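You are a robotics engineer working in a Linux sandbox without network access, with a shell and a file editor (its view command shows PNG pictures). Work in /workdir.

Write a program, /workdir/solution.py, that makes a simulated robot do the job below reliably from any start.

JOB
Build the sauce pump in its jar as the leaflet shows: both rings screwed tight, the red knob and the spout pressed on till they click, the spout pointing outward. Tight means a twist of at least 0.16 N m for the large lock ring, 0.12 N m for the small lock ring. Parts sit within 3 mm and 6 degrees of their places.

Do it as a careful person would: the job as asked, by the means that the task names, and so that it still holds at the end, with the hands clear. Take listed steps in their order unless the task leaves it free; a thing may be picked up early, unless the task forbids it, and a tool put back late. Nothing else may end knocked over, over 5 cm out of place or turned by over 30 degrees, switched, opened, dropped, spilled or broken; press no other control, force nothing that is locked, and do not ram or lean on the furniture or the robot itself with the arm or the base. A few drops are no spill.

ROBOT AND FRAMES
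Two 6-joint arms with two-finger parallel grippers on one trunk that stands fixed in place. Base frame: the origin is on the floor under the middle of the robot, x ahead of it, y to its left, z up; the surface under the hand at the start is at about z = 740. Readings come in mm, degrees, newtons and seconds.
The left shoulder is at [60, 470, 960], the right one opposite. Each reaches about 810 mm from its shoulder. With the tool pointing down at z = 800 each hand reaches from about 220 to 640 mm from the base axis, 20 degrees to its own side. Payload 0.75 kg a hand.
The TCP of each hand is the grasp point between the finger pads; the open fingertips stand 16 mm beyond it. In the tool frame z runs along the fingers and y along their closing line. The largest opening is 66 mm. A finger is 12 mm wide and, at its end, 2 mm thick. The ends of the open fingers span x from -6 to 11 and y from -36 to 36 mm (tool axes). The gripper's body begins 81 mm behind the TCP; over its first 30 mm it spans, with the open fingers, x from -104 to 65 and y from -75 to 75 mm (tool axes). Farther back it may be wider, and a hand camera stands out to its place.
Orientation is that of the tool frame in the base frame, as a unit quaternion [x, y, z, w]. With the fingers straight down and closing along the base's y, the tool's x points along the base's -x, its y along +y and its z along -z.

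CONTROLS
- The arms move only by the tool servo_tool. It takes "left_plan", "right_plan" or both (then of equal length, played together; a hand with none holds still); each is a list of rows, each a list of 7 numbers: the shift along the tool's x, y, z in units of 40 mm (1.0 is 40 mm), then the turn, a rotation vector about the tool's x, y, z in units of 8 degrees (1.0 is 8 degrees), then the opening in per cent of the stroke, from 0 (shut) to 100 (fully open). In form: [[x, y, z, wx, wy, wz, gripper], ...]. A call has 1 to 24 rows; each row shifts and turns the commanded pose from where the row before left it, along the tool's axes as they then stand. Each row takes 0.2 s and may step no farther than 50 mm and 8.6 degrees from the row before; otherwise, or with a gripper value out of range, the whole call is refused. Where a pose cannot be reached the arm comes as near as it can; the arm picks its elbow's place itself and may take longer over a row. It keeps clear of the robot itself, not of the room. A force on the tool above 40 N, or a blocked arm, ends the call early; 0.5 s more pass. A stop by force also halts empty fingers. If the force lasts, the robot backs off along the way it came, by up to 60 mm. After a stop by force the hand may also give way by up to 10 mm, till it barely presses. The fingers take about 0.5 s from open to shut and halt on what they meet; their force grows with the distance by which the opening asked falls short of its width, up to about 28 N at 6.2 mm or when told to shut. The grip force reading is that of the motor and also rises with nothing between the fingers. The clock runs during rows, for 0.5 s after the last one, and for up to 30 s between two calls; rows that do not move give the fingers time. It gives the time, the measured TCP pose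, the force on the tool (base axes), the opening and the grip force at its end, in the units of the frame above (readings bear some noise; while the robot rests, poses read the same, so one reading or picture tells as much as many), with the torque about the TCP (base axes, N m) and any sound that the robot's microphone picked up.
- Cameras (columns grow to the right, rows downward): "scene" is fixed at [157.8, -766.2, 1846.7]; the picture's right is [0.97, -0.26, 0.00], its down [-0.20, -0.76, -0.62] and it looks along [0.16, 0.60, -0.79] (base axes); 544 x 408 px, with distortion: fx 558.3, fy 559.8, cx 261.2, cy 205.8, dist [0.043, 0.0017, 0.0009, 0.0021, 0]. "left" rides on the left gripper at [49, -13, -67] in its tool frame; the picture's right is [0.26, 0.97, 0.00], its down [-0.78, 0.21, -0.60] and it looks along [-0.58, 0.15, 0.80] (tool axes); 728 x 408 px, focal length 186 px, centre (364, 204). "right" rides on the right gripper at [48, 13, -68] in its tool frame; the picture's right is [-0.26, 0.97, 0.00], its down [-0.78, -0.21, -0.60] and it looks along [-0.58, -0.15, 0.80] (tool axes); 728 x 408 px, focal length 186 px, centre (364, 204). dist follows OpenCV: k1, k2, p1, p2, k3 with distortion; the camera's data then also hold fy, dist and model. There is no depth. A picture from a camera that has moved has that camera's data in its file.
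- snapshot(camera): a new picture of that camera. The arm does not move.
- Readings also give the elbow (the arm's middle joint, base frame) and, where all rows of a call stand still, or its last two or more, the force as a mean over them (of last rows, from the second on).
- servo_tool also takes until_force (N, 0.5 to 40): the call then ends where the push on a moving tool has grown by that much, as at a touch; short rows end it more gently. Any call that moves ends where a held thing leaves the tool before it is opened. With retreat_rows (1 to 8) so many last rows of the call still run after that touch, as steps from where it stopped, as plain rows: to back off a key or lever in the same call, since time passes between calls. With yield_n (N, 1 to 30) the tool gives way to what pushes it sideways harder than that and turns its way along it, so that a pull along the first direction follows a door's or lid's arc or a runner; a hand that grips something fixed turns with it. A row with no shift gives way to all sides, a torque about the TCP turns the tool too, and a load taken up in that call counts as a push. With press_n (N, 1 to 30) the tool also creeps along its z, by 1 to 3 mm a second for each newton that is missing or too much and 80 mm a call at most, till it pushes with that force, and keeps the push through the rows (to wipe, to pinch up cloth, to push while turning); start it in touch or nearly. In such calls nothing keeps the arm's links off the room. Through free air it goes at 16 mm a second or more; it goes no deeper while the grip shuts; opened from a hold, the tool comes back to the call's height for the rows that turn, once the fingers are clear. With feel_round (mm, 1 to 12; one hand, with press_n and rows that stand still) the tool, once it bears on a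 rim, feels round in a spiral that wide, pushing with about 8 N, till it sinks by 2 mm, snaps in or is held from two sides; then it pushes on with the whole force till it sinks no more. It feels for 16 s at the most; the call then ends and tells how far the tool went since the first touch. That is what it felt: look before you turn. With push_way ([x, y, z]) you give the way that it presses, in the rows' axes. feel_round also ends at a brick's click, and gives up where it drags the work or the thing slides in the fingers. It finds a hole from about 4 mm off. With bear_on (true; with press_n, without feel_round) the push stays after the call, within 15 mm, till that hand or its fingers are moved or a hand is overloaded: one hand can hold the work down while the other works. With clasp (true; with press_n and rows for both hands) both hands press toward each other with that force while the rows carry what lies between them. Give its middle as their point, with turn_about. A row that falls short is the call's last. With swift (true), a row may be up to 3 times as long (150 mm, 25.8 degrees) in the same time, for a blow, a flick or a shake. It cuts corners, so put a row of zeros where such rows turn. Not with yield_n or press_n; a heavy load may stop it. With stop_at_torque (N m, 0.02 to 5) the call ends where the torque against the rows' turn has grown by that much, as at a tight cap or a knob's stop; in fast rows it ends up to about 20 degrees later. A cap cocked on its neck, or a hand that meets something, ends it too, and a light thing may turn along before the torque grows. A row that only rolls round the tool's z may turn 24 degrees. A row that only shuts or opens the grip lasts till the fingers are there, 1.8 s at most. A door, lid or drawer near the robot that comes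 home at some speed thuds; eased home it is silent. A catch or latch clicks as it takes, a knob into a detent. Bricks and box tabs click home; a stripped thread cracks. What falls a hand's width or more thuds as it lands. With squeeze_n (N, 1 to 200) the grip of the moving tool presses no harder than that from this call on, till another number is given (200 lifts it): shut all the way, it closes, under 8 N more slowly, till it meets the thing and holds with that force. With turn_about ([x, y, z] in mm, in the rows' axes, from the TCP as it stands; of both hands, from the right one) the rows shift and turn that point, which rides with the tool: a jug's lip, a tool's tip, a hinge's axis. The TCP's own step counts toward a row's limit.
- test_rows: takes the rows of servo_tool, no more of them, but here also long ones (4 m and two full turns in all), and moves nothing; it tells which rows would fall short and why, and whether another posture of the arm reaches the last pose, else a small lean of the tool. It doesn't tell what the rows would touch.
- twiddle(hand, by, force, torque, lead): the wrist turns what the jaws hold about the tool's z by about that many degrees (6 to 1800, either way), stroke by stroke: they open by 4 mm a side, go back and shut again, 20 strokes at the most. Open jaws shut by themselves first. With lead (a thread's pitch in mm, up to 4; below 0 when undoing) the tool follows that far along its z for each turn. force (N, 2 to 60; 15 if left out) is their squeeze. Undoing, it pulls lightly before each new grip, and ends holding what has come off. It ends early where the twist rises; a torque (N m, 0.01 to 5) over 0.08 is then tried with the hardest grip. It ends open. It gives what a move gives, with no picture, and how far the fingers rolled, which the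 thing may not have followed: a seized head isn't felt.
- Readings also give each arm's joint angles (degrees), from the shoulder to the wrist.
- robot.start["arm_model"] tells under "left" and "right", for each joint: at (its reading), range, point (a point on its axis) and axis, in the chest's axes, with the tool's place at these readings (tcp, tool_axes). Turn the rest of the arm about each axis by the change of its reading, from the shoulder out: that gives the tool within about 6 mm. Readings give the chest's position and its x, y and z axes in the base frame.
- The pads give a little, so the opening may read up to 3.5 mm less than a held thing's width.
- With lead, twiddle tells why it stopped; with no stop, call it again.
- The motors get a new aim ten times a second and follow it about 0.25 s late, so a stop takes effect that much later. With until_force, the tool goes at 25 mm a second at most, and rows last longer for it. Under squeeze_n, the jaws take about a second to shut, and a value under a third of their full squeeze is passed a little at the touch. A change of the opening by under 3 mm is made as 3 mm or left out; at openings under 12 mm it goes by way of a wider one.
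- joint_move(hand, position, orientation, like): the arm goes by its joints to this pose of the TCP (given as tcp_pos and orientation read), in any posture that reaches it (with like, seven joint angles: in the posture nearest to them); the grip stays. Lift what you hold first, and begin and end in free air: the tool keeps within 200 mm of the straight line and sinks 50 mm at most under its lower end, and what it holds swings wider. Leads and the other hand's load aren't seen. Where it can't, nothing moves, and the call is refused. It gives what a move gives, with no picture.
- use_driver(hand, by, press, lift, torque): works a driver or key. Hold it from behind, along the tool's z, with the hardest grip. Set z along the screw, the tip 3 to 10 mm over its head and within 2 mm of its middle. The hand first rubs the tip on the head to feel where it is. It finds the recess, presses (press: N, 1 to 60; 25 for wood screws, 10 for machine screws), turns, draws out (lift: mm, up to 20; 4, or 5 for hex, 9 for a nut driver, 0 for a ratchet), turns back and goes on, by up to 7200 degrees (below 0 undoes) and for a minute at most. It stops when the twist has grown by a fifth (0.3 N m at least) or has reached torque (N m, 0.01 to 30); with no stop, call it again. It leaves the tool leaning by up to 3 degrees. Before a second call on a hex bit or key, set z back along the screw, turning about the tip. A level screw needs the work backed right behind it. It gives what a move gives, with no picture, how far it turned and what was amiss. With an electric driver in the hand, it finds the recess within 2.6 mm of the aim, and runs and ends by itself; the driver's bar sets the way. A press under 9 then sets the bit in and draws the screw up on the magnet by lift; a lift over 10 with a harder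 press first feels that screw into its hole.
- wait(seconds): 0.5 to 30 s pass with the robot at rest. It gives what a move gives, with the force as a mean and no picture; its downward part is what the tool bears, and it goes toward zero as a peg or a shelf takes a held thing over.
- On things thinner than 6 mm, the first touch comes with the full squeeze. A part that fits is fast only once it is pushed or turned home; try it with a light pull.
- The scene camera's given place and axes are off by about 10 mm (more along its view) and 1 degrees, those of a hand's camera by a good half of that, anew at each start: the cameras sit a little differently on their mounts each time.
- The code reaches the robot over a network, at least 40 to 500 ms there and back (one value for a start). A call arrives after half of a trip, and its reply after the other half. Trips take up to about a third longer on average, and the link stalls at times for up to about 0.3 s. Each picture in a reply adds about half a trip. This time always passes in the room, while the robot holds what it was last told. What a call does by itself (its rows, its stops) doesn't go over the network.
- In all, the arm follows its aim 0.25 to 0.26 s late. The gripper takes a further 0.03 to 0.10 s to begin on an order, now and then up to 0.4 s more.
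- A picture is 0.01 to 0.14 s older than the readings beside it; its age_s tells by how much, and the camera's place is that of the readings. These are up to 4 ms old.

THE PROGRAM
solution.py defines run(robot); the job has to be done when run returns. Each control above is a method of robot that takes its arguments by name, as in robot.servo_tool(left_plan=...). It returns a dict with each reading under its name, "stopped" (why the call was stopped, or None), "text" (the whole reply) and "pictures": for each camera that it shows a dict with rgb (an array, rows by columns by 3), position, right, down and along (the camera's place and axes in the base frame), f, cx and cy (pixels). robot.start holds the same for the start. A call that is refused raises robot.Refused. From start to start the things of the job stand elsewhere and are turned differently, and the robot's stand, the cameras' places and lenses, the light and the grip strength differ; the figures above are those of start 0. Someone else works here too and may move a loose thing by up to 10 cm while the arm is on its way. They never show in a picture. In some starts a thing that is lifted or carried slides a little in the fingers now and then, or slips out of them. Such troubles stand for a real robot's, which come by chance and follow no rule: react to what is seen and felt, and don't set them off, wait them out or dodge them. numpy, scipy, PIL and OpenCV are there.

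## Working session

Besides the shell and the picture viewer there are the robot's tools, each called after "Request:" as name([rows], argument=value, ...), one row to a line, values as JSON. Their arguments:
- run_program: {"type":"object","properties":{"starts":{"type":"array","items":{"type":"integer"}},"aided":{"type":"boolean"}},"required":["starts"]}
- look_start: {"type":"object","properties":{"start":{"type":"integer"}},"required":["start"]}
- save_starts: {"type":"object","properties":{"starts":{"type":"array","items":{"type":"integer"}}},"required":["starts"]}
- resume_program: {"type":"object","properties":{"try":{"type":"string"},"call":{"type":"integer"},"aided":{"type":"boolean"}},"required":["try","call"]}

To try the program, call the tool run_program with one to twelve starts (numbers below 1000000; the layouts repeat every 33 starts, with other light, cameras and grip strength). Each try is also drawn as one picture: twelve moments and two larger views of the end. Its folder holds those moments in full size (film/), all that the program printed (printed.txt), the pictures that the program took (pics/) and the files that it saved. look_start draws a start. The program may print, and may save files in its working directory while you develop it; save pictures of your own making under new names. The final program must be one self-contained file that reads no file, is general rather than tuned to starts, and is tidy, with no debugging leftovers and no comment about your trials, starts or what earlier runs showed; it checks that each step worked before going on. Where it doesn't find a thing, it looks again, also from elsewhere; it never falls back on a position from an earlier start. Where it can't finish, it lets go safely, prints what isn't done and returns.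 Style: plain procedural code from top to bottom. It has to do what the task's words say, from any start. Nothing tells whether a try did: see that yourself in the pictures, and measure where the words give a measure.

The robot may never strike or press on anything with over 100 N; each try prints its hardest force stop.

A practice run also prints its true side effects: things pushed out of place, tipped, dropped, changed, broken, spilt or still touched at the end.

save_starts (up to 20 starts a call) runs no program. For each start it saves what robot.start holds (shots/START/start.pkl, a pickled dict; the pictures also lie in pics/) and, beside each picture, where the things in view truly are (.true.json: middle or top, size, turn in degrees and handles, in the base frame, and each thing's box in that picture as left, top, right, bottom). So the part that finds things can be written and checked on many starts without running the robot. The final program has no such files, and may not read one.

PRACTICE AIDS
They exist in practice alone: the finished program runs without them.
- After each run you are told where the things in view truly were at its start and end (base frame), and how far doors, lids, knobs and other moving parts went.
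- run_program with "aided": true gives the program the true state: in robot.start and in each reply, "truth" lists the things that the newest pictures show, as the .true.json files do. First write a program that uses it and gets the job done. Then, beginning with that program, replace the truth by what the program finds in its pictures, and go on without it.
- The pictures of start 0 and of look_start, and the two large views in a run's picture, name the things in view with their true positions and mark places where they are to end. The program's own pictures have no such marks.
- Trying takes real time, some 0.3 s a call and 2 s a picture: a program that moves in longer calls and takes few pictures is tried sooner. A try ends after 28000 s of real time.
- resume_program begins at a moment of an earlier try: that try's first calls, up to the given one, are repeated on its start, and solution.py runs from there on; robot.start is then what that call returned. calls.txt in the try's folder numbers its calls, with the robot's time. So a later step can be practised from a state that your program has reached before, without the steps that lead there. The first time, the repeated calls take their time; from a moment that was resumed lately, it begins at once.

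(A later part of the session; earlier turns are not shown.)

```bash
cd /workdir; cat src/a_kin.py src/a_shapes.py src/d_move.py
```

```text
"""Builds the sauce pump in its jar, step by step as the leaflet shows.

Lengths are in mm. A pose is a 4 x 4 matrix in the base frame. "True" poses are
the readings corrected by the joint offsets that the hand cameras reveal.
"""
from contextlib import suppress
from functools import cache
from itertools import islice

import cv2
import numpy as np
from scipy import ndimage
from scipy.spatial import ConvexHull, cKDTree
from scipy.spatial.transform import Rotation

HANDS = ("left", "right")
UPPER_ARM, ELBOW_OFFSET, FOREARM, HAND = np.hypot(300, 60), np.arctan2(60, 300), 300.0, 200.0
JOINT_LOW = np.radians([-170, -100, 6, -170, 6, -170])
JOINT_HIGH = np.radians([170, 68, 172, 170, 123, 170])
STROKE = 66.0
# The robot keeps each of these points of its hand and wrist ahead of or above an edge of its own stand, given as x and z.
HAND_HULL = np.array([[x, side * y, z] for side in (1, -1) for xs, y, z in (
    ((-5, 10), 36, 16), ((-15, 15), 57, -25), ((-15, 15), 57, -52), ((-15, 15), 57, -80), ((49,), 30, -64),
    ((-85, -50, -15, 45), 39, -81), ((-85, 45), 39, -115), ((-85, 45), 39, -150)) for x in xs] + [[0, 0, -HAND]] * 2)
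STAND_EDGES = np.array([[179, 825]] * (len(HAND_HULL) - 2) + [[145, 985], [215, 850]])
WEIGHTS = {"body": 0.44, "large ring": 0.22, "lid": 0.17}
UP = np.array([0.0, 0.0, 1.0])

state = {"table": 740.0, "mat tone": np.float32([4.85, 0.2, 0.2]), "fallen": set(), "lost": {}, "clicked": set(), "leeway": 0}
arms = {hand: {} for hand in HANDS}
places = {}
built = []


# ---------------------------------------------------------------- geometry

def turn(axis, angle):
    i, j = [(1, 2), (2, 0), (0, 1)][axis]
    matrix = np.eye(3)
    matrix[i, i] = matrix[j, j] = np.cos(angle)
    matrix[j, i] = np.sin(angle)
    matrix[i, j] = -matrix[j, i]
    return matrix


def make_pose(position, rotation=np.eye(3)):
    pose = np.eye(4)
    pose[:3, :3], pose[:3, 3] = rotation, position
    return pose


def upright(x, y, z, yaw=0.0):
    return make_pose([x, y, z], turn(2, yaw))


def inverse(pose):
    return np.linalg.inv(pose)


def shifted(pose, shift):
    return make_pose(pose[:3, 3] + shift, pose[:3, :3])


def small_pose(values):
    return make_pose(values[:3], cv2.Rodrigues(np.array(values[3:6], float))[0])


def nudge(frame, values):
    return frame @ small_pose(values) @ inverse(frame)


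def apply(pose, points):
    return np.asarray(points) @ pose[:3, :3].T + pose[:3, 3]


def unit(vectors):
    return vectors / np.maximum(np.linalg.norm(vectors, axis=-1, keepdims=True), 1e-9)


def wrap(angle):
    return (angle + np.pi) % (2 * np.pi) - np.pi


def yaw_of(pose):
    return np.arctan2(pose[1, 0], pose[0, 0])


def tilt_of(pose):
    return np.degrees(np.arccos(np.clip(pose[2, 2], -1, 1)))


def pointing(heading, lean=0.0, roll=0.0):
    """Tool axes: fingers down, leaning toward heading (degrees), the camera behind them."""
    return turn(2, np.radians(heading)) @ turn(1, np.radians(180 - lean)) @ turn(2, np.radians(roll))


def robust_fit(residuals, values, spread, scales, prior=None):
    """Gauss-Newton with Cauchy weights of the given scales and a Gaussian prior."""
    values, spread = np.array(values, float), np.asarray(spread, float)
    prior = values.copy() if prior is None else prior
    for scale in scales:
        miss = residuals(values)
        slopes = np.array([(residuals(values + step) - miss) / 1e-4 for step in np.diag(spread * 1e-4)]).T
        weights = 1 / (scale ** 2 + miss ** 2)
        normal = slopes.T @ (slopes * weights[:, None]) + np.eye(len(values))
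        values -= spread * np.linalg.solve(normal, slopes.T @ (miss * weights) + (values - prior) / spread)
    return values, spread * np.sqrt(np.diag(np.linalg.inv(normal)))


# ---------------------------------------------------------------- the arms

def forward(hand, joints):
    forearm = turn(2, joints[0]) @ turn(1, joints[1] + joints[2])
    rotation = forearm @ turn(2, joints[3]) @ turn(1, joints[4]) @ turn(2, joints[5])
    return make_pose(elbow_of(hand, joints) + FOREARM * forearm[:, 2] + HAND * rotation[:, 2], rotation)


def elbow_of(hand, joints):
    slope = joints[1] + ELBOW_OFFSET
    way = [np.sin(slope) * np.cos(joints[0]), np.sin(slope) * np.sin(joints[0]), np.cos(slope)]
    return arms[hand]["shoulder"] + UPPER_ARM * np.array(way)


def joints_for(hand, pose):
    wrist = pose[:3, 3] - HAND * pose[:3, 2] - arms[hand]["shoulder"]
    span = min(np.linalg.norm(wrist), UPPER_ARM + FOREARM)
    waist = np.arctan2(wrist[1], wrist[0])
    rise = np.arccos(np.clip((UPPER_ARM ** 2 + span ** 2 - FOREARM ** 2) / (2 * UPPER_ARM * span), -1, 1))
    bend = np.arccos(np.clip((span ** 2 - UPPER_ARM ** 2 - FOREARM ** 2) / (2 * UPPER_ARM * FOREARM), -1, 1))
    shoulder = np.arctan2(np.hypot(*wrist[:2]), wrist[2]) - rise - ELBOW_OFFSET
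    elbow = bend + ELBOW_OFFSET
    rest = (turn(2, waist) @ turn(1, shoulder + elbow)).T @ pose[:3, :3]
    return np.array([waist, shoulder, elbow, np.arctan2(rest[1, 2], rest[0, 2]),
                     np.arccos(np.clip(rest[2, 2], -1, 1)), np.arctan2(rest[2, 1], -rest[2, 0])])


def readings_for(hand, pose):
    """The joint readings at which the hand truly has this pose."""
    return joints_for(hand, shifted(pose, -arms[hand]["base"])) - arms[hand]["offsets"]


def shoulder_load(hand, pose, name):
    """What the arm and a part weigh on the shoulder, in kg mm; it can lift about 1050."""
    points = np.array([elbow_of(hand, joints_for(hand, pose)), pose[:3, 3] - HAND * pose[:3, 2], pose[:3, 3]])
    return np.linalg.norm((points - arms[hand]["shoulder"])[:, :2], axis=1) @ [0.77, 0.7, 0.28 + WEIGHTS.get(name, 0.05)]


def reach_margin(hand, pose):
    """Degrees to the nearest limit: of a joint, the stretched elbow, the shoulder's strength or the robot's stand."""
    joints = readings_for(hand, pose)
    stretch = joints[2] + min(arms[hand]["offsets"][2], 0) - ELBOW_OFFSET - np.radians(11)
    margin = np.degrees(min(stretch, (joints - JOINT_LOW).min(), (JOINT_HIGH - joints).min()))
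    if arms[hand]["load"] in WEIGHTS:
        margin = min(margin, (1035 - shoulder_load(hand, pose, arms[hand]["load"])) / 10)
    if pose[0, 3] < 450:
        beyond = apply(forward(hand, joints), HAND_HULL)[:, [0, 2]] - STAND_EDGES
        margin = min(margin, (np.linalg.norm(beyond.clip(0), axis=1).min() - 4) / 3)
    return margin


def read_pose(reply, hand):
    return make_pose(reply[hand + "_tcp_pos"], Rotation.from_quat(reply[hand + "_orientation"]).as_matrix())


def true_pose(hand, joints=None):
    joints = arms[hand]["joints"] if joints is None else joints
    return shifted(forward(hand, joints + arms[hand]["offsets"]), arms[hand]["base"])


def camera_pose(picture):
    axes = np.column_stack([picture["right"], picture["down"], picture["along"]])
    return make_pose(picture["position"], Rotation.from_matrix(axes).as_matrix())


# ---------------------------------------------------------------- shapes

def outline(half_x, half_y, corner, z, x=0.0):
    """A closed rectangle with round corners, lying level."""
    angles = (np.arange(33) + 0.5) * np.pi / 16
    way = np.column_stack([np.cos(angles), np.sin(angles)])
    flat = np.sign(way) * [half_x - corner, half_y - corner] + corner * 1.003 * way + [x, 0]
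    return np.column_stack([flat, np.full(33, float(z))])


def circle(radius, z, x=0.0):
    return outline(radius, radius, radius, z, x)


def solid(low, high):
    """The convex body between two rings of corners, with its planes: the sides first, then both ends."""
    if np.allclose(low[0], low[-1]):
        low, high = low[:-1], high[:-1]
    normals = np.cross(np.roll(low, -1, 0) - low + np.roll(high, -1, 0) - high, high - low)
    ends = [np.cross(ring[len(ring) // 4] - ring[0], ring[len(ring) // 2] - ring[0]) for ring in (low, high)]
    normals, through = unit(np.vstack([normals, *ends])), np.vstack([low, low[0], high[0]])
    normals *= np.sign(((through - (low + high).mean(0) / 2) * normals).sum(1))[:, None]
    return {"rings": (low, high), "planes": np.column_stack([normals, -(normals * through).sum(1)])}


def slab(half_x, half_y, corner, low, high, x=0.0):
    return solid(outline(half_x, half_y, corner, low, x), outline(half_x, half_y, corner, high, x))


def post(radius, low, high, x=0.0):
    return slab(radius, radius, radius, low, high, x)


def pipe(radius, start, end):
    axes = Rotation.align_vectors(np.subtract(end, start), UP)[0].as_matrix()
    return solid(*(circle(radius, 0) @ axes.T + point for point in (start, end)))


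def block(x, y, z):
    return solid(*(np.array([[x[i], y[j], height] for i, j in ((0, 0), (1, 0), (1, 1), (0, 1))], float) for height in z))


def rims(*solids):
    return [np.vstack([ring, ring[:1]]) for piece in solids for ring in piece["rings"]]


def make_shape(solids, lines=(), sides=None, clear=(), **more):
    """solids hide what is behind them, clear ones only stand in the way; lines and sides show as edges."""
    bulk = [*solids, *clear]
    corners = np.vstack([ring for piece in bulk for ring in piece["rings"]])
    return {"solids": solids, "lines": list(lines), "sides": solids if sides is None else sides, "bulk": bulk,
            "corners": corners, "middle": (corners.min(0) + corners.max(0)) / 2, "channels": np.float32([1, 1, 0.6]), **more}


def turned_shape(steps, hole=None, **more):
    """A round part from its steps, each (radius, low, high), and the hole in its top."""
    solids = [post(*step) for step in steps]
    return make_shape(solids, rims(*solids) + ([circle(hole, steps[-1][2])] if hole else []), **more)


def ball_shape(radius):
    return make_shape([post(0.85 * radius, 0, 2 * radius)], sides=[], mirror=radius, channels=np.float32([0, 2, 1]))


LARGE_TUBE, SMALL_TUBE, TUBE_TOP = -30.0, 36.3, 132.0
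SPOUT_BEND = [(0, 0, 33), (0, 0, 48), (3.5, 0, 56.5), (12, 0, 60), (47, 0, 60), (56, 0, 56.5), (68.5, 0, 40)]

SHAPES = {
    "jar": make_shape([slab(80, 55, 19, 0, 10.2)], rims(slab(80, 55, 19, 0, 10.2)) + [outline(69.4, 44.4, 12, 112)],
                      clear=[slab(70, 45, 12, 0, 112)]),
    "body": make_shape([slab(52, 21, 11, 0, 14), post(18, 14, TUBE_TOP, LARGE_TUBE), post(11.5, 14, TUBE_TOP, SMALL_TUBE)],
                       [outline(52, 21, 11, 14), circle(18, TUBE_TOP, LARGE_TUBE), circle(14.8, TUBE_TOP, LARGE_TUBE),
                        circle(11.5, TUBE_TOP, SMALL_TUBE), circle(8.9, TUBE_TOP, SMALL_TUBE)], []),
    "large ball": ball_shape(9.5),
    "small ball": ball_shape(7),
    "spring": turned_shape([(13.7, 0, 45)]),
    "rod": make_shape([post(14.7, 0, 10), post(5, 10, 113.5)], rims(post(14.7, 0, 10)) + [circle(3.7, 115)]),
    "lid": make_shape([slab(72, 47, 13.5, 5, 9), slab(57, 25, 12, 9, 22, -1)],
                      rims(slab(72, 47, 13.5, 5, 9)) + [outline(57, 25, 12, 22, -1), circle(18.8, 22, LARGE_TUBE),
                                                        circle(12.2, 22, SMALL_TUBE)], [], clear=[slab(66, 41, 10, 0, 5)]),
    "bush": turned_shape([(14, 0, 7.3), (17.5, 7.3, 10.7), (8.6, 10.7, 22.7)], 5.5),
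    "large ring": turned_shape([(23.5, 0, 28)], 10.1),
    "small ring": turned_shape([(16.7, 0, 15)], 12.2),
    "first collar": turned_shape([(12, 0, 10.3)], 5.3),
    "second collar": turned_shape([(12, 0, 10.3)], 5.3),
    "spout": make_shape([post(7.5, 0, 16), post(11.5, 16, 31)] + [pipe(6, *ends) for ends in zip(SPOUT_BEND, SPOUT_BEND[1:])],
                        rims(post(11.5, 16, 31)) + [circle(7.5, 0)]),
    "knob": make_shape([post(19.8, 0, 16.5), solid(circle(19.8, 16.5), circle(9, 21.5))], rims(post(19.8, 0, 16.5)),
                       [post(19.8, 0, 16.5)]),
    "drying block": make_shape([slab(80, 25, 6, 0, 20)], rims(slab(80, 25, 6, 0, 20)), []),
}
ROUND = [name for name in SHAPES if name not in ("jar", "body", "lid", "spout", "drying block")]
ENCLOSED = ("large ball", "small ball", "spring")

# Sections of a finger from its tip back: z, then x from back to front, then y from the inner face out.
FINGER = [(15, -1.2, 8.1, 0, 1.5), (-25, -15.6, 16.4, 3.9, 19.3), (-42, -22, 21, 5.6, 29), (-60, -28, 21, 7.3, 29),
          (-81, -28, 20, 7.3, 29)]
FINGER_EDGES = [(-24.44, 6.37, -50), (-1.13, 0, 14.71), (8.05, 0.17, 15.13), (8.05, 1.38, 15.13), (16.26, 19.19, -25)]
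PAD = np.array([2.0, 0, 11])
# The bulky parts of a hand: its camera, its body and its wrist.
PALM = [block((28, 66), (-34, 34), (-81, -56)), block((-104, 65), (-75, 75), (-150, -81)), block((-45, 45), (-45, 45), (-240, -150))]


# ---------------------------------------------------------------- moving

# Friction holds each joint back by about this much, whichever way it turns.
PLAY = np.radians([0.1, 0.68, 0.34, 0.14, 0.15, 0.14])
# The joints sag by this much more for each 100 mm that the wrist is farther out.
SAG = np.radians([0, -0.3, 0.26, 0, -0.15, 0])
STIFFNESS = np.array([72e3, 255e3, 280e3, 48e3, 75e3, 20e3])


def start_arms(robot):
    state["robot"] = robot
    for hand in HANDS:
        pose = read_pose(robot.start, hand)
        mount = inverse(pose) @ camera_pose(robot.start["pictures"][hand])
        shoulder = np.add(robot.start["arm_model"][hand]["point"][1], robot.start["chest position"])
        arms[hand].update({"shoulder": shoulder, "base": np.zeros(3), "offsets": np.zeros(6), "mount": mount,
                           "given mount": mount, "command": pose, "opening": STROKE, "way": np.zeros(6),
                           "lag": np.radians([0, -0.8, -0.3, 0, 0, 0]), "unsure": True, "load": None, "grip": None})
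    take_readings(robot.start)
    state["view"] = view_of("left", robot.start["pictures"]["left"])


def take_readings(reply):
    for hand in HANDS:
        arm = arms[hand]
        arm["joints"] = joints_for(hand, read_pose(reply, hand))
        arm["width"] = reply[hand + "_grip_width"]
        arm["force"] = np.array(reply[hand + "_wrist_force"])
        if arm["load"]:
            places[arm["load"]] = true_pose(hand) @ arm["grip"]
            if any(sound in str(reply.get("heard")) for sound in ("snap", "click")):
                state["clicked"].add(arm["load"])
    state["reply"] = reply
    return reply


def forget_command(hand):
    """After a stop, or a call that steers by itself, the command lies only about at the measured pose."""
    arms[hand].update(command=forward(hand, arms[hand]["joints"] + arms[hand]["lag"] / 2), unsure=True)


def renew_command(hand):
    """Rows are steps from the commanded pose; where that is not known exactly, a move by the joints sets it."""
    arm = arms[hand]
    if arm["unsure"]:
        pose = forward(hand, arm["joints"] + arm["lag"])
        with suppress(state["robot"].Refused):
            reply = state["robot"].joint_move(hand=hand, position=pose[:3, 3].tolist(), like=state["reply"][hand + "_joint angles"],
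                                              orientation=Rotation.from_matrix(pose[:3, :3]).as_quat().tolist())
            arm.update(command=pose, unsure=bool(take_readings(reply)["stopped"]))


def rows_through(hand, poses):
    rows, last = [], arms[hand]["command"]
    for pose in poses:
        step = inverse(last) @ pose
        spin = Rotation.from_matrix(step[:3, :3]).as_rotvec()
        widest = 23 if abs(step[:3, 3]).max() < 1e-6 and abs(spin[:2]).max() < 1e-6 else 8.3
        count = int(max(np.linalg.norm(step[:3, 3]) / 48, np.degrees(np.linalg.norm(spin)) / widest)) + 1
        for k in range(count):
            shift = Rotation.from_rotvec(-spin * k / count).apply(step[:3, 3] / count)
            rows.append([*(shift / 40).round(8).tolist(), *(np.degrees(spin) / 8 / count).round(8).tolist(),
                         float(100 * arms[hand]["opening"] / STROKE)])
        last = pose
    return rows


def send(commands, **options):
    """Plays commanded poses, {hand: [pose, ...]}; returns why the robot stopped, or None."""
    rows = {hand: rows_through(hand, poses) for hand, poses in commands.items()}
    length = max(map(len, rows.values()))
    for own in rows.values():
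        own += [[0.0] * 6 + own[-1][6:]] * (length - len(own))
    for first in range(0, length, 24):
        plans = {hand + "_plan": own[first:first + 24] for hand, own in rows.items()}
        reply = take_readings(state["robot"].servo_tool(**plans, **options))
        if reply["stopped"] or "out of reach" in reply["text"]:
            for hand in commands:
                forget_command(hand)
            return reply["stopped"] or "out of reach"
    for hand, poses in commands.items():
        arms[hand]["command"] = poses[-1]
    return None


def joints_along(hand, start, goal, stride):
    """Joint readings on the straight way from one true pose to another; the wrist rolls within its range."""
    first, last = readings_for(hand, start), readings_for(hand, goal)
    swing = np.degrees(np.arccos(np.clip(start[:3, 2] @ goal[:3, 2], -1, 1)))
    twist = np.degrees(abs(wrap(last[0] - first[0]) - last[5] + first[5]))
    count = int(max(np.linalg.norm(goal[:3, 3] - start[:3, 3]) / stride, np.hypot(swing, twist) / 7.5)) + 1
    path = []
    for share in np.arange(1, count + 1) / count:
        blend = start + share * (goal - start)
        joints = readings_for(hand, make_pose(blend[:3, 3], np.outer(unit(blend[:3, 2]), UP)))
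        joints[5] = first[5] + share * (last[5] - first[5])
        path.append(joints)
    return path


def commands_along(hand, goals, stride, force):
    """Commanded poses that lead each joint by its sag, its friction and its share of the force to be exerted."""
    arm, commands = arms[hand], []
    before, start = arm["joints"], true_pose(hand)
    for goal in goals:
        for joints in joints_along(hand, start, goal, stride):
            moving = abs(joints - before) > np.radians([0.03, 0.04, 0.05, 0.1, 0.1, 0.2])
            arm["way"] = np.where(moving, np.sign(joints - before), arm["way"])
            before = np.where(moving, joints, before)
            work = np.array([apply(forward(hand, joints + step), PAD) @ force for step in [np.zeros(6), *(1e-4 * np.eye(6))]])
            strain = (work[1:] - work[0]) / 1e-4 / STIFFNESS
            arm["way"] = np.where((abs(strain) > PLAY / 2) & ~(moving & any(force[:2])), np.sign(strain), arm["way"])
            out = UPPER_ARM * np.sin(joints[1] + ELBOW_OFFSET) + FOREARM * np.sin(joints[1] + joints[2])
            led = joints + arm["lag"] + SAG * (out - 450) / 100 + arm["way"] * PLAY + strain
            led[2] = max(led[2], ELBOW_OFFSET + 0.12)
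            commands.append(forward(hand, led))
        start = goal
    return commands


def move_both(goals, stride=40.0, force=None, **options):
    """Moves the hands through true poses, {hand: [pose, ...]}, in touch with a force or in free air, where it learns their sag."""
    commands = {hand: commands_along(hand, poses, stride, 0 * UP if force is None else force) for hand, poses in goals.items()}
    stopped = send({hand: poses + poses[-1:] for hand, poses in commands.items()}, **options)
    if force is None and not stopped:
        for hand, poses in goals.items():
            miss = np.clip(readings_for(hand, poses[-1]) - arms[hand]["joints"], -0.02, 0.02)
            arms[hand]["lag"] = np.clip(arms[hand]["lag"] + 0.7 * miss, -0.035, 0.035)
    return stopped


def move(hand, *goals, **options):
    return move_both({hand: goals}, **options)


def aim_at(hand, goal, tip):
    """The goal or, where the tool already stands almost so, its present pose moved to bring the tip there."""
    pose = true_pose(hand)
    if Rotation.from_matrix(pose[:3, :3].T @ goal[:3, :3]).magnitude() > np.radians(0.8):
        return goal
    return shifted(pose, apply(goal, tip) - apply(pose, tip))


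def settle(hand, goal, tip=PAD, within=0.7, heights=()):
    """Comes down by way of the heights over the goal, till a point of the tool rests where the goal has it."""
    for height in (*heights, 0):
        move(hand, aim_at(hand, shifted(goal, height * UP), tip), stride=12)
    for _ in range(4):
        miss = apply(goal, tip) - apply(true_pose(hand), tip)
        if np.hypot(*miss[:2]) < within and abs(miss[2]) < 1.6 or move(hand, aim_at(hand, goal, tip), stride=12):
            break
    log('      settled', _, apply(true_pose(hand), tip) - apply(goal, tip))  #dev


def set_opening(hand, opening, rows=1, **options):
    arms[hand]["opening"] = float(np.clip(opening, 0, STROKE))
    send({hand: [arms[hand]["command"]] * rows}, **options)
    return arms[hand]["width"]


def roll(hand, angle, step, **options):
    """Rolls the hand about its own axis, by so many degrees a row."""
    angles = np.linspace(0, np.radians(angle), int(np.ceil(abs(angle) / step)) + 1)[1:]
    return send({hand: [arms[hand]["command"] @ upright(0, 0, 0, part) for part in angles]}, **options)


def view_of(hand, picture):
    rotation = camera_pose(picture)[:3, :3] @ arms[hand]["given mount"][:3, :3].T
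    joints = joints_for(hand, make_pose(state["reply"][hand + "_tcp_pos"], rotation))
    return place_view({"hand": hand, "rgb": np.asarray(picture["rgb"]), "f": picture["f"], "joints": joints,
                       "centre": np.array([picture["cx"], picture["cy"]]) - 0.5, "width": arms[hand]["width"],
                       "things": {name: (pose, SHAPES[name]["solids"]) for name, pose in places.items()}})


def look(hand):
    return view_of(hand, state["robot"].snapshot(camera=hand)["pictures"][hand])


# Hand poses of a look round: x, y to the hand's own side, height, heading toward the middle, lean, roll.
FIRST_SURVEY = [(300, 110, 230, 0, 0, 0), (380, 110, 210, 10, 35, 0), (450, 150, 200, 70, 10, 0), (450, 230, 200, -10, 20, 0),
                (440, 330, 230, 50, 30, 0), (490, 440, 200, 10, 25, 0), (330, 430, 210, -20, 10, 0),
                (290, 290, 220, 20, 30, 0), (380, 220, 240, -60, 10, 0)]
SECOND_SURVEY = [(330, 120, 195, 40, 10, 100), (510, 90, 200, 40, 35, 120), (550, 250, 200, 25, 25, 120),
                 (540, 400, 200, 10, 15, 120), (380, 400, 195, 0, 0, 100), (300, 260, 195, 20, 0, 60)]


def survey(stations):
    """Both hands pass the stations on their own sides, half a round apart, and take pictures."""
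    views = []
    for hand in HANDS:
        renew_command(hand)
    for k in range(len(stations)):
        goals = {}
        for hand, side, ahead in (("left", 1, len(stations) // 2), ("right", -1, 0)):
            x, y, height, heading, lean, spin = stations[(k + ahead) % len(stations)]
            goals[hand] = [make_pose([x, side * y, state["table"] + height], pointing(-side * heading, lean, side * spin))]
        move_both(goals)
        views += [look(hand) for hand in HANDS]
    return views
```

```bash
cd /workdir; cat src/e_plan.py src/g_hand.py
```

```text
# ---------------------------------------------------------------- keeping clear

@cache
def skin(name):
    """Points all over a part."""
    points = []
    for piece in SHAPES[name]["bulk"]:
        low, high = piece["rings"]
        rings = [low + share * (high - low) for share in np.linspace(0, 1, int(np.linalg.norm(high - low, axis=1).max() / 14) + 2)]
        rings += [high.mean(0) + share * (high - high.mean(0)) for share in (0.25, 0.6)]
        points += [along(np.vstack([ring, ring[:1]]), 5)[:, :3] for ring in rings]
    return np.vstack(points)


def obstacles(*without):
    held = [arms[hand]["load"] for hand in HANDS]
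    return np.vstack([state["clutter"], *(apply(pose, skin(name)) for name, pose in places.items()
                                          if name not in without and name not in held)])


def depth_in(points, solids):
    """About how deep each point lies in the convex solids; below 0 outside."""
    return np.max([-(points @ piece["planes"][:, :3].T + piece["planes"][:, 3]).max(-1) for piece in solids], 0)


def gap(points, solids):
    """About how far the nearest of the points is from the convex solids."""
    corners = np.vstack([ring for piece in solids for ring in piece["rings"]])
    points = points[((points > corners.min(0) - 40) & (points < corners.max(0) + 40)).all(1)]
    return -depth_in(points, solids).max(initial=-40)


def room(hand, pose, width, points):
    """The gap between the points and the hand at this pose; its bulky parts count as nearer than they are."""
    local = apply(inverse(pose), points[(abs(points - pose[:3, 3]) < 270).all(1)])
    floor = apply(pose, np.vstack([piece["rings"][1] for piece in PALM]))[:, 2].min() - state["table"]
    wrist, elbow = pose[:3, 3] - HAND * pose[:3, 2], elbow_of(hand, joints_for(hand, pose))
    high = points[points[:, 2] > min(wrist[2], elbow[2]) - 90] - wrist
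    share = np.clip(high @ (elbow - wrist) / FOREARM ** 2, 0, 1)
    forearm = np.linalg.norm(high - share[:, None] * (elbow - wrist), axis=1).min(initial=100) - 45
    return min(gap(local, finger_solids(round(width))), min(gap(local, PALM), floor + 4, forearm) - 7)


def pose_cost(hand, pose, rise, width, points):
    """How awkward it is to come down to this pose from above; endless where it cannot be done."""
    margin = min(reach_margin(hand, shifted(pose, height * UP)) for height in (0, rise))
    if margin < 1.5:
        return np.inf
    free = min(room(hand, shifted(pose, height * UP), width, points) for height in (0, 30)) + state["leeway"]
    bend, spin = np.degrees(readings_for(hand, pose)[4:])
    return np.inf if free < 1 or bend < 13 else 20 / (margin + 2) + 20 / (free + 1) + (spin / 143) ** 2 + (19 / bend) ** 4


def raised(hand, pose, height):
    """The pose lifted to the height, drawn in and straightened as far as the arm needs it."""
    pose = shifted(pose, max(height - pose[2, 3], 0) * UP)
    inward = unit((arms[hand]["shoulder"] - pose[:3, 3]) * [1, 1, 0])
    lean = Rotation.align_vectors(-UP, pose[:3, 2])[0].as_rotvec()
    for pull in range(0, 300, 15):
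        for share in (0, 0.35, 0.7, 1):
            trial = make_pose(pose[:3, 3] + pull * inward, Rotation.from_rotvec(share * lean).as_matrix() @ pose[:3, :3])
            if reach_margin(hand, trial) > 1.4:
                return trial
    return pose


def route_room(hand, poses, points):
    """The least gap of the hand and its load on the way through the poses; near both ends less will do."""
    arm = arms[hand]
    path = [true_pose(hand, joints) for start, goal in zip(poses, poses[1:]) for joints in joints_along(hand, start, goal, 25)]
    least = 40
    for pose in path:
        free = room(hand, pose, arm["width"], points)
        if arm["load"]:
            load, shape = pose @ arm["grip"], SHAPES[arm["load"]]
            free = min(free, gap(apply(inverse(load), points), shape["bulk"]), apply(load, shape["corners"])[:, 2].min() - state["table"])
        from_end = min(np.linalg.norm(pose[:3, 3] - end[:3, 3]) for end in (poses[0], poses[-1]))
        least = min(least, free + max(0, 22 - from_end / 3), 40 if reach_margin(hand, pose) > -1 else -20)
    return least


def home_pose(hand):
    return make_pose([300, arms[hand]["shoulder"][1] * 0.85, state["table"] + 260], pointing(0))


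def route(hand, goal):
    """The lowest way to the goal that passes well over everything."""
    start, points = true_pose(hand), obstacles()
    low = min(start[2, 3], goal[2, 3])
    ways = [[raised(hand, start, low + rise), raised(hand, goal, low + rise)] for rise in (0, 40, 80, 130, 180, 240, 300)]
    ways = [[]] + ways + [[first, raised(hand, home_pose(hand), first[2, 3]), last] for first, last in ways]
    best = (-np.inf, [])
    for way in ways:
        best = max(best, (route_room(hand, [start, *way, goal], points), way), key=lambda found: found[0])
        if best[0] > 20:
            break
    if best[0] < 2:
        raise RuntimeError("no clear way for the %s hand" % hand)
    return [pose for pose in best[1] if min(abs(pose - end).max() for end in (start, goal)) > 0.01] + [goal]


def go(hand, goal):
    renew_command(hand)
    stopped = move(hand, *route(hand, goal), stride=25.0 if arms[hand]["load"] else 40.0)
    if stopped and stopped != "out of reach":
        raise RuntimeError("the %s hand was stopped: %s" % (hand, stopped))


def make_way(hand):
    """Takes the other hand to its own side."""
    other = HANDS[hand == "left"]
    if abs(true_pose(other)[1, 3]) < 330:
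        go(other, home_pose(other))


# ---------------------------------------------------------------- choosing grasps

# How each part is taken: at which points, its width there, the height of what lies under the fingertips,
# and the headings of the hand, all in the part's own frame.
ANY, LEANS = range(0, 360, 15), (0, 12, 24, 33, 41, 48, -15, -30, -42)
GRIPS = {
    "body": ([(LARGE_TUBE, 0, 118)], 36, 14, ANY),
    "large ball": ([(0, 0, 9)], 19, 0, ANY),
    "small ball": ([(0, 0, 7.5)], 14, 0, ANY),
    "spring": ([(0, 0, 34)], 27, 0, ANY),
    "rod": ([(0, 0, 88)], 10, 10, ANY),
    "lid": ([(x, 0, 17.5) for x in (0, -15, 15)], 50, 9, (0, 180)),
    "bush": ([(0, 0, 18.5)], 17, 10.7, ANY),
    "large ring": ([(0, 0, 15)], 47, 0, ANY),
    "small ring": ([(0, 0, 9)], 33, 0, ANY),
    "first collar": ([(0, 0, 7.5)], 24, 0, ANY),
    "second collar": ([(0, 0, 7.5)], 24, 0, ANY),
    "spout": ([(0, 0, 24)], 23, 0, (90, 270, 75, 105, 255, 285)),
    "knob": ([(0, 0, 9.5)], 40, 0, ANY),
}
HOVER = 22.0


def grasp_at(point, rotation):
    return make_pose(point - rotation @ PAD, rotation)


def grasps(name, place):
    """Poses of the hand in the part's frame, each with the part's width there."""
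    points, width, floor, headings = GRIPS[name]
    if name != "spout" and tilt_of(place) < 45:
        return [(grasp_at([x, y, max(z, floor + 6.5 + 0.07 * abs(lean))], pointing(heading, lean)), width)
                for x, y, z in points for heading in headings for lean in LEANS]
    frames, found = [(make_pose([LARGE_TUBE, 0, 50] if name == "body" else points[0]), width)], []
    if name == "spout":
        frames.append((make_pose([28, 0, 60], turn(1, np.pi / 2)), 12))
    for frame, across in frames:
        for rotation in [pointing(heading, lean) for heading in headings if abs(heading % 180 - 90) < 20 for lean in range(-140, 141, 8)]:
            grasp = frame @ grasp_at(0 * UP, rotation)
            sunk = state["table"] + 0.5 - apply(place @ grasp, np.vstack([f["rings"][1] for f in finger_solids(across + 12)]))[:, 2].min()
            if sunk < 3.5:
                found.append((shifted(grasp, max(sunk, 0) * place[2, :3]), across))
    return found


def turns_of(pose, angles=ANY):
    return [shifted(upright(0, 0, 0, angle) @ make_pose([0, 0, 0], pose[:3, :3]), pose[:3, 3]) for angle in np.radians(angles)]


def lean_of(tool):
    return 180 - tilt_of(tool)


def hover_rise(name, place, grasp):
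    """How far over the grasp the fingertips are clear of the part."""
    return apply(place, SHAPES[name]["corners"])[:, 2].max() - apply(place @ grasp, PAD)[2] + HOVER + 6


def slant_cost(tool):
    return np.inf if abs(tool[2, 1]) > 0.3 else (lean_of(tool) / 32) ** 2 + 8 * abs(tool[2, 1])


def pull_for(hand, name, place, grasp, points):
    """Far out, a heavy part cannot be lifted: the shift along the bench that brings it near enough, or None."""
    length = (shoulder_load(hand, place @ grasp, name) - 1005) / 1.6
    if length < 0:
        return 0 * UP
    inward = unit((arms[hand]["shoulder"] - place[:3, 3]) * [1, 1, 0])
    for angle in np.radians([0, 25, -25, 45, -45]):
        shift = turn(2, angle) @ inward * (length + 15) / np.cos(angle)
        passed = [shifted(place, share * shift) for share in (0.5, 1.1)]
        if all(min(gap(apply(inverse(pose), points), SHAPES[name]["bulk"]), room(hand, pose @ grasp, 40, points)) > 4 for pose in passed):
            return shift
    return None


def putting_cost(hand, name, tool, rise, width, points):
    cost = slant_cost(tool) + (shoulder_load(hand, tool, name) / 965) ** 40
    return cost + pose_cost(hand, tool, rise + HOVER, width + 9, points) if cost < 30 else np.inf


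def plan(name, place, goals, rise, hands=HANDS, tolls=None):
    """The least awkward way to take a part from its place and bring it down by the rise to one of the goals.

    Each goal may have a toll for what follows from there. The cost is endless where there is no way.
    """
    around = obstacles(name)
    scene = np.vstack([around, apply(place, skin(name))])
    known, best = {}, {"cost": np.inf}
    for grasp, width in sorted(grasps(name, place), key=lambda found: slant_cost(place @ found[0])):
        for hand in hands if lean_of(place @ grasp) < 55 and slant_cost(place @ grasp) < best["cost"] else []:
            taking = slant_cost(place @ grasp) + pose_cost(hand, place @ grasp, hover_rise(name, place, grasp), width + 12, scene)
            pull = pull_for(hand, name, place, grasp, around) if taking < best["cost"] else None
            if pull is None:
                continue
            taking += min(shoulder_load(hand, place @ grasp, name) / 965, 1.04) ** 40 + np.linalg.norm(pull) / 8
            for goal, toll in zip(goals, tolls or [0] * len(goals)):
                key, tool = (hand, ((goal @ grasp).round(1) + 0.0).tobytes()), goal @ grasp
                if taking + toll + slant_cost(tool) < best["cost"]:
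                    if key not in known:
                        known[key] = putting_cost(hand, name, tool, rise, width, around)
                    if taking + toll + known[key] < best["cost"]:
                        best = {"cost": taking + toll + known[key], "hand": hand, "grasp": grasp, "width": width, "pull": pull, "goal": goal}
    return best
# ---------------------------------------------------------------- checking by sight

def refit(name, views, spread, search=14):
    """Corrects the place of a part from pictures; returns the share of its edges that were found."""
    correction, share, count = fit_edges(SHAPES[name], [places[name]] * len(views), views, spread, [name], search)
    places[name] = places[name] @ correction
    log('   refit', name, ps(places[name]), 'moved', correction[:3, 3], 'share %.2f n %d' % (share, count))  #dev
    return share


def refit_load(hand, view, first=False):
    """Corrects how the load sits between the fingers: they may shift it as they shut, and it may sink or swing in them."""
    arm, name = arms[hand], arms[hand]["load"]
    across, pose = view["tool"][:3, 1], view["tool"] @ arm["grip"]
    ahead = unit(np.cross(across, UP))
    frame = inverse(pose) @ make_pose(apply(view["tool"], PAD), np.column_stack([ahead, across, np.cross(ahead, across)]))
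    spread = [1.5, 0.7, 0.4, 0.015, 0.04, 0.02] if first else [0.3, 0.3, 1.5, 0.01, 0.03, 0.01]
    correction, share, count = fit_edges(SHAPES[name], [pose], [view], spread, [name], 14, frame)
    best = 1.25 * share + 0.04
    hold = apply(pose, SHAPES[name]["corners"])[:, 2].max() - apply(view["tool"], PAD)[2]
    slips = [(sunk, 0) for sunk in np.arange(4, min(hold + 6, 27), 3.5)]
    slips += [(sunk, swing) for sunk in (0, 7) for swing in (-0.3, -0.15, 0.15, 0.3)]
    for sunk, swing in slips if name not in ENCLOSED else []:
        slip = nudge(frame, [0, 0, -sunk, 0, swing, 0])
        spread = [0.3, 0.3, 1.5, 0.01, 0.05 if swing else 0.012, 0.01]
        found, score, _ = fit_edges(SHAPES[name], [pose @ slip], [view], spread, [name], 10, frame)
        if score * (0.92 if swing else 1) > best:
            correction, best = slip @ found, score * (0.92 if swing else 1)
            share = -score  #dev
    c = inverse(frame) @ correction @ frame  #dev
    log('   in hand', name, c[:3, 3], np.degrees(Rotation.from_matrix(c[:3, :3]).as_rotvec()), 'share %.2f n %d' % (share, count))  #dev
    arm["grip"] = arm["grip"] @ correction
    places[name] = true_pose(hand) @ arm["grip"]
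    view["things"][name] = places[name], SHAPES[name]["solids"]


def distance_from(name, pose):
    corners = SHAPES[name]["corners"]
    return np.linalg.norm(apply(places[name], corners) - apply(pose, corners), axis=1).max()


def sighted(hand, name):
    """Looks at a part; returns how far it was from its known place, endless if it is not seen near there."""
    before, views = places[name], [look(hand)]
    share, colour = refit(name, views, resting_spread(name, 4)), match(name, places[name], views)
    log('   sighted', name, 'share %.2f colour %.2f' % (share, colour)); say_truth(name)  #dev
    if share < (0.2 if colour > 0.55 else 0.38):
        places[name] = before
        return np.inf
    return distance_from(name, before)


def nearest_hand(point):
    return min(HANDS, key=lambda hand: np.linalg.norm(point - arms[hand]["shoulder"]))


def view_from(hand, point, height, heading, lean):
    """Takes a picture from over the point, or from as near to that as there is room."""
    points = obstacles()
    for more in range(0, 130, 20):
        pose = raised(hand, make_pose([*point[:2], state["table"]], pointing(heading, lean)), state["table"] + height + more)
        if room(hand, pose, STROKE, points) > 25:
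            break
    arms[hand]["opening"] = STROKE
    go(hand, pose)
    return look(hand)


def views_round(point, height):
    """Pictures of a point from several sides."""
    hand = nearest_hand(point)
    outward = unit((point - arms[hand]["shoulder"]) * [1, 1, 0])
    heading = np.degrees(np.arctan2(outward[1], outward[0]))
    make_way(hand)
    return [view_from(hand, point - back * outward + aside * np.cross(UP, outward), height, heading + swing, 15)
            for back, aside, swing in ((110, 0, 0), (50, 70, -35), (50, -70, 35), (0, 0, 0))]


def search(name, last, height=165):
    """Finds a thing that is not where it was thought to be: close to that point at first, then all over the bench."""
    TAG[0] = 'search ' + name; log('SEARCH', name, last)  #dev
    views = views_round(last, height)
    score, pose = locate(name, make_scan(views, last[0] + [-140, 140], last[1] + [-140, 140]))
    log('   found', score, ps(pose)); say_truth(name)  #dev
    if score < 0.17:
        for hand, side in zip(HANDS, (1, -1)):
            make_way(hand)
            views += [view_from(hand, [x, side * y], max(z, height), -side * heading, lean) for x, y, z, heading, lean, _ in FIRST_SURVEY]
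        score, pose = locate(name, make_scan(views, *BENCH))
        log('   found', score, ps(pose)); say_truth(name)  #dev
    if score < 0.1:
        raise RuntimeError("the %s is not to be seen" % name)
    if name != "spout" and tilt_of(pose) < 8 and abs(pose[2, 3] - state["table"]) < 3:
        pose = upright(*pose[:2, 3], state["table"], yaw_of(pose))
        state["fallen"].discard(name)
    places[name] = pose


# ---------------------------------------------------------------- taking and setting down

def reach_for(hand, name, grasp, opening):
    """Brings the open fingers round a part; False if it has moved and the grasp has to be chosen anew."""
    rise, planned = hover_rise(name, places[name], grasp), places[name]
    make_way(hand)
    arms[hand]["opening"] = STROKE
    go(hand, shifted(planned @ grasp, rise * UP))
    for k in range(4):
        moved = sighted(hand, name)
        if moved == np.inf:
            search(name, middle_of(name))
        if distance_from(name, planned) > 14:
            return False
        if moved == np.inf:
            make_way(hand)
            go(hand, shifted(places[name] @ grasp, rise * UP))
        if moved == np.inf or k and moved < 2.5:
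            arms[hand]["opening"] = min(opening, STROKE)
            settle(hand, places[name] @ grasp, within=1.2, heights=(rise - 18, 5))
            return True
        move(hand, shifted(places[name] @ grasp, (rise - 8) * UP), stride=12)
    return False


def back_off(hand, height):
    """Draws the open fingers back along themselves, then up."""
    pose = true_pose(hand) @ make_pose([0, 0, -min(height, 45 if lean_of(true_pose(hand)) > 45 else 0)])
    move(hand, pose, raised(hand, pose, true_pose(hand)[2, 3] + height), stride=15)
    renew_command(hand)


def in_fingers(hand):
    return arms[hand]["load"] and -4.5 < arms[hand]["width"] - arms[hand]["span"] < 3


def holds(hand):
    if not in_fingers(hand):
        raise RuntimeError("the %s is not in the fingers" % arms[hand]["load"])


def grip(hand, name, grasp, width):
    set_opening(hand, 0, squeeze_n=200)
    held = inverse(true_pose(hand)) @ places[name]
    arms[hand].update(load=name, span=width, grip=shifted(held, [0, -apply(held @ grasp, PAD)[1], 0]))
    log('   width', arms[hand]["width"], state["reply"][hand + "_finger_force"])  #dev
    holds(hand)


def lift_clear(hand):
    """Lifts the load straight up, off whatever it stands in or on."""
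    name = arms[hand]["load"]
    corners, points = apply(places[name], SHAPES[name]["corners"]), obstacles()
    below = cKDTree(apply(places[name], skin(name))[:, :2]).query(points[:, :2])[0] < 5
    rise = points[below, 2].max(initial=0) + 14 - corners[:, 2].min()
    move(hand, raised(hand, true_pose(hand), true_pose(hand)[2, 3] + max(rise, 26)), stride=12)


def pick(name, way):
    """Takes a part in the planned way; False if it has moved and the way has to be planned anew."""
    hand = way["hand"]
    TAG[0] = 'pick ' + name; log('PICK', name, hand, 'cost %.1f' % way["cost"], ps(places[name] @ way["grasp"]), way["pull"])  #dev
    if not reach_for(hand, name, way["grasp"], way["width"] + 12):
        return False
    grip(hand, name, way["grasp"], way["width"])
    if way["pull"].any():
        move(hand, shifted(true_pose(hand), way["pull"]), stride=5, force=3 * UP)
        log('   pulled', ps(places[name]), arms[hand]["force"]); say_truth(name)  #dev
    lift_clear(hand)
    holds(hand)
    refit_load(hand, look(hand), True)
    return True


def tool_for(hand, pose):
    return pose @ inverse(arms[hand]["grip"])


def let_go(hand):
    name, arms[hand]["load"] = arms[hand]["load"], None
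    set_opening(hand, arms[hand]["width"] + 11, rows=2)
    back_off(hand, max(apply(places[name], SHAPES[name]["corners"])[:, 2].max() - true_pose(hand)[2, 3], 0) + 40)


def lose(name):
    state["lost"][name] = places.pop(name)
    state["fallen"].add(name)


def set_down(hand, goal):
    name = arms[hand]["load"]
    TAG[0] = 'park ' + name; log('PARK', name, ps(goal))  #dev
    go(hand, tool_for(hand, shifted(goal, 24 * UP)))
    holds(hand)
    refit_load(hand, look(hand))
    for height in (13, 5):
        move(hand, tool_for(hand, shifted(goal, height * UP)), stride=10)
    move(hand, tool_for(hand, shifted(goal, -UP)), stride=5, force=-UP)
    log('   set', ps(places[name]), arms[hand]["force"])  #dev
    let_go(hand)
    places[name] = make_pose([*places[name][:2, 3], goal[2, 3]], goal[:3, :3])
    if tilt_of(goal) < 45:
        state["fallen"].discard(name)
    if sighted(hand, name) == np.inf:
        lose(name)
        raise RuntimeError("the %s is not where it was set down" % name)


def shoulder_distances(points):
    return np.array([np.linalg.norm((points - arms[hand]["shoulder"])[..., :2], axis=-1) for hand in HANDS])


def loose_neighbours(name, within):
    others = [other for other in GRIPS if other in places and other != name and other not in built]
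    gaps = {other: gap(apply(inverse(places[name]), apply(places[other], skin(other))), SHAPES[name]["bulk"]) for other in others}
    return sorted((other for other in others if gaps[other] < within), key=gaps.get)


def uppermost(name):
    """The part itself or, if one lies on it, that one."""
    return next((other for other in loose_neighbours(name, 2) if other in ROUND and places[other][2, 3] > places[name][2, 3] + 5), name)


def free_spots(name, keep_out=(), between=False):
    """Lists of resting poses for the part on the open mat, the best spot first; if asked, between both hands."""
    spots = make_scan([], (240, 620), (-480, 480), 15)["grid"].reshape(-1, 3)
    lying = [resting(name, tilt) for tilt in ((101, -101) if name == "spout" else (0,))]
    points = np.vstack([obstacles(name), *keep_out])
    tall = points[points[:, 2] > state["table"] + 70]
    free, roomy = (cKDTree(cloud[:, :2]).query(spots[:, :2])[0] for cloud in (points, tall))
    free -= np.ptp(apply(lying[0], SHAPES[name]["corners"])[:, :2], axis=0).min() / 2
    reach = shoulder_distances(spots).max(0) if between else shoulder_distances(spots).min(0)
    cost = 40 / free.clip(1, 60) + 250 / roomy.clip(1, 130) + (reach / 560) ** 8 + (260 / reach) ** 6
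    cost += np.linalg.norm(spots - places[name][:3, 3], axis=1) / 250 + 12 / mat_margin(spots).clip(1, 60)
    cost[(free < 13) | (reach > 700) | (mat_margin(spots) < 15)] = np.inf
    flat = points[points[:, 2] < state["table"] + 140] * [1, 1, 0] + (state["table"] + 8) * UP
    while cost.min() < np.inf:
        spot = spots[cost.argmin()]
        poses = [shifted(pose, spot - middle_of(name, pose) * [1, 1, 0]) for rest in lying for pose in turns_of(rest)]
        poses = [pose for pose in poses if name in ROUND or gap(apply(inverse(pose), flat), SHAPES[name]["bulk"]) > 12]
        poses = [pose for pose in poses if mat_margin(apply(pose, SHAPES[name]["corners"])).min() > 4]
        cost[np.linalg.norm(spots - spot, axis=1) < (45 if poses else 20)] = np.inf
        if poses:
            yield poses


def parking_way(name, keep_out, between, onward):
    """A way to a free spot from which the part can go on to the goals or, with none given, can be taken by each hand."""
    best = {"cost": np.inf}
    for count, poses in enumerate(islice(free_spots(name, keep_out, between), 12)):
        if name == "spout":
            poses = [pose for pose in poses if pose[2, :3] @ places[name][2, :3] > -0.5]
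        way = plan(name, places[name], poses, 4)
        if way["cost"] < best["cost"] and (onward or between):
            tolls = [plan(name, pose, *onward)["cost"] if onward else sum(plan(name, pose, [pose], 4, [hand])["cost"] for hand in HANDS)
                     for pose in poses[:1 if name in ROUND else None]]
            way = plan(name, places[name], poses, 4, tolls=np.resize(tolls, len(poses)).tolist())
        best = min(best, way, key=lambda found: found["cost"])
        if best["cost"] < (30 if onward or between else 18) + 4 * count:
            break
    return best


def park(name, keep_out=(), between=False, onward=None):
    """Moves a part to a free spot, if asked between both hands; False if there is no way to."""
    for _ in range(4):
        way = parking_way(name, keep_out, between, onward)
        if way["cost"] == np.inf:
            break
        if pick(name, way):
            set_down(way["hand"], way["goal"])
            return True
    return False
```

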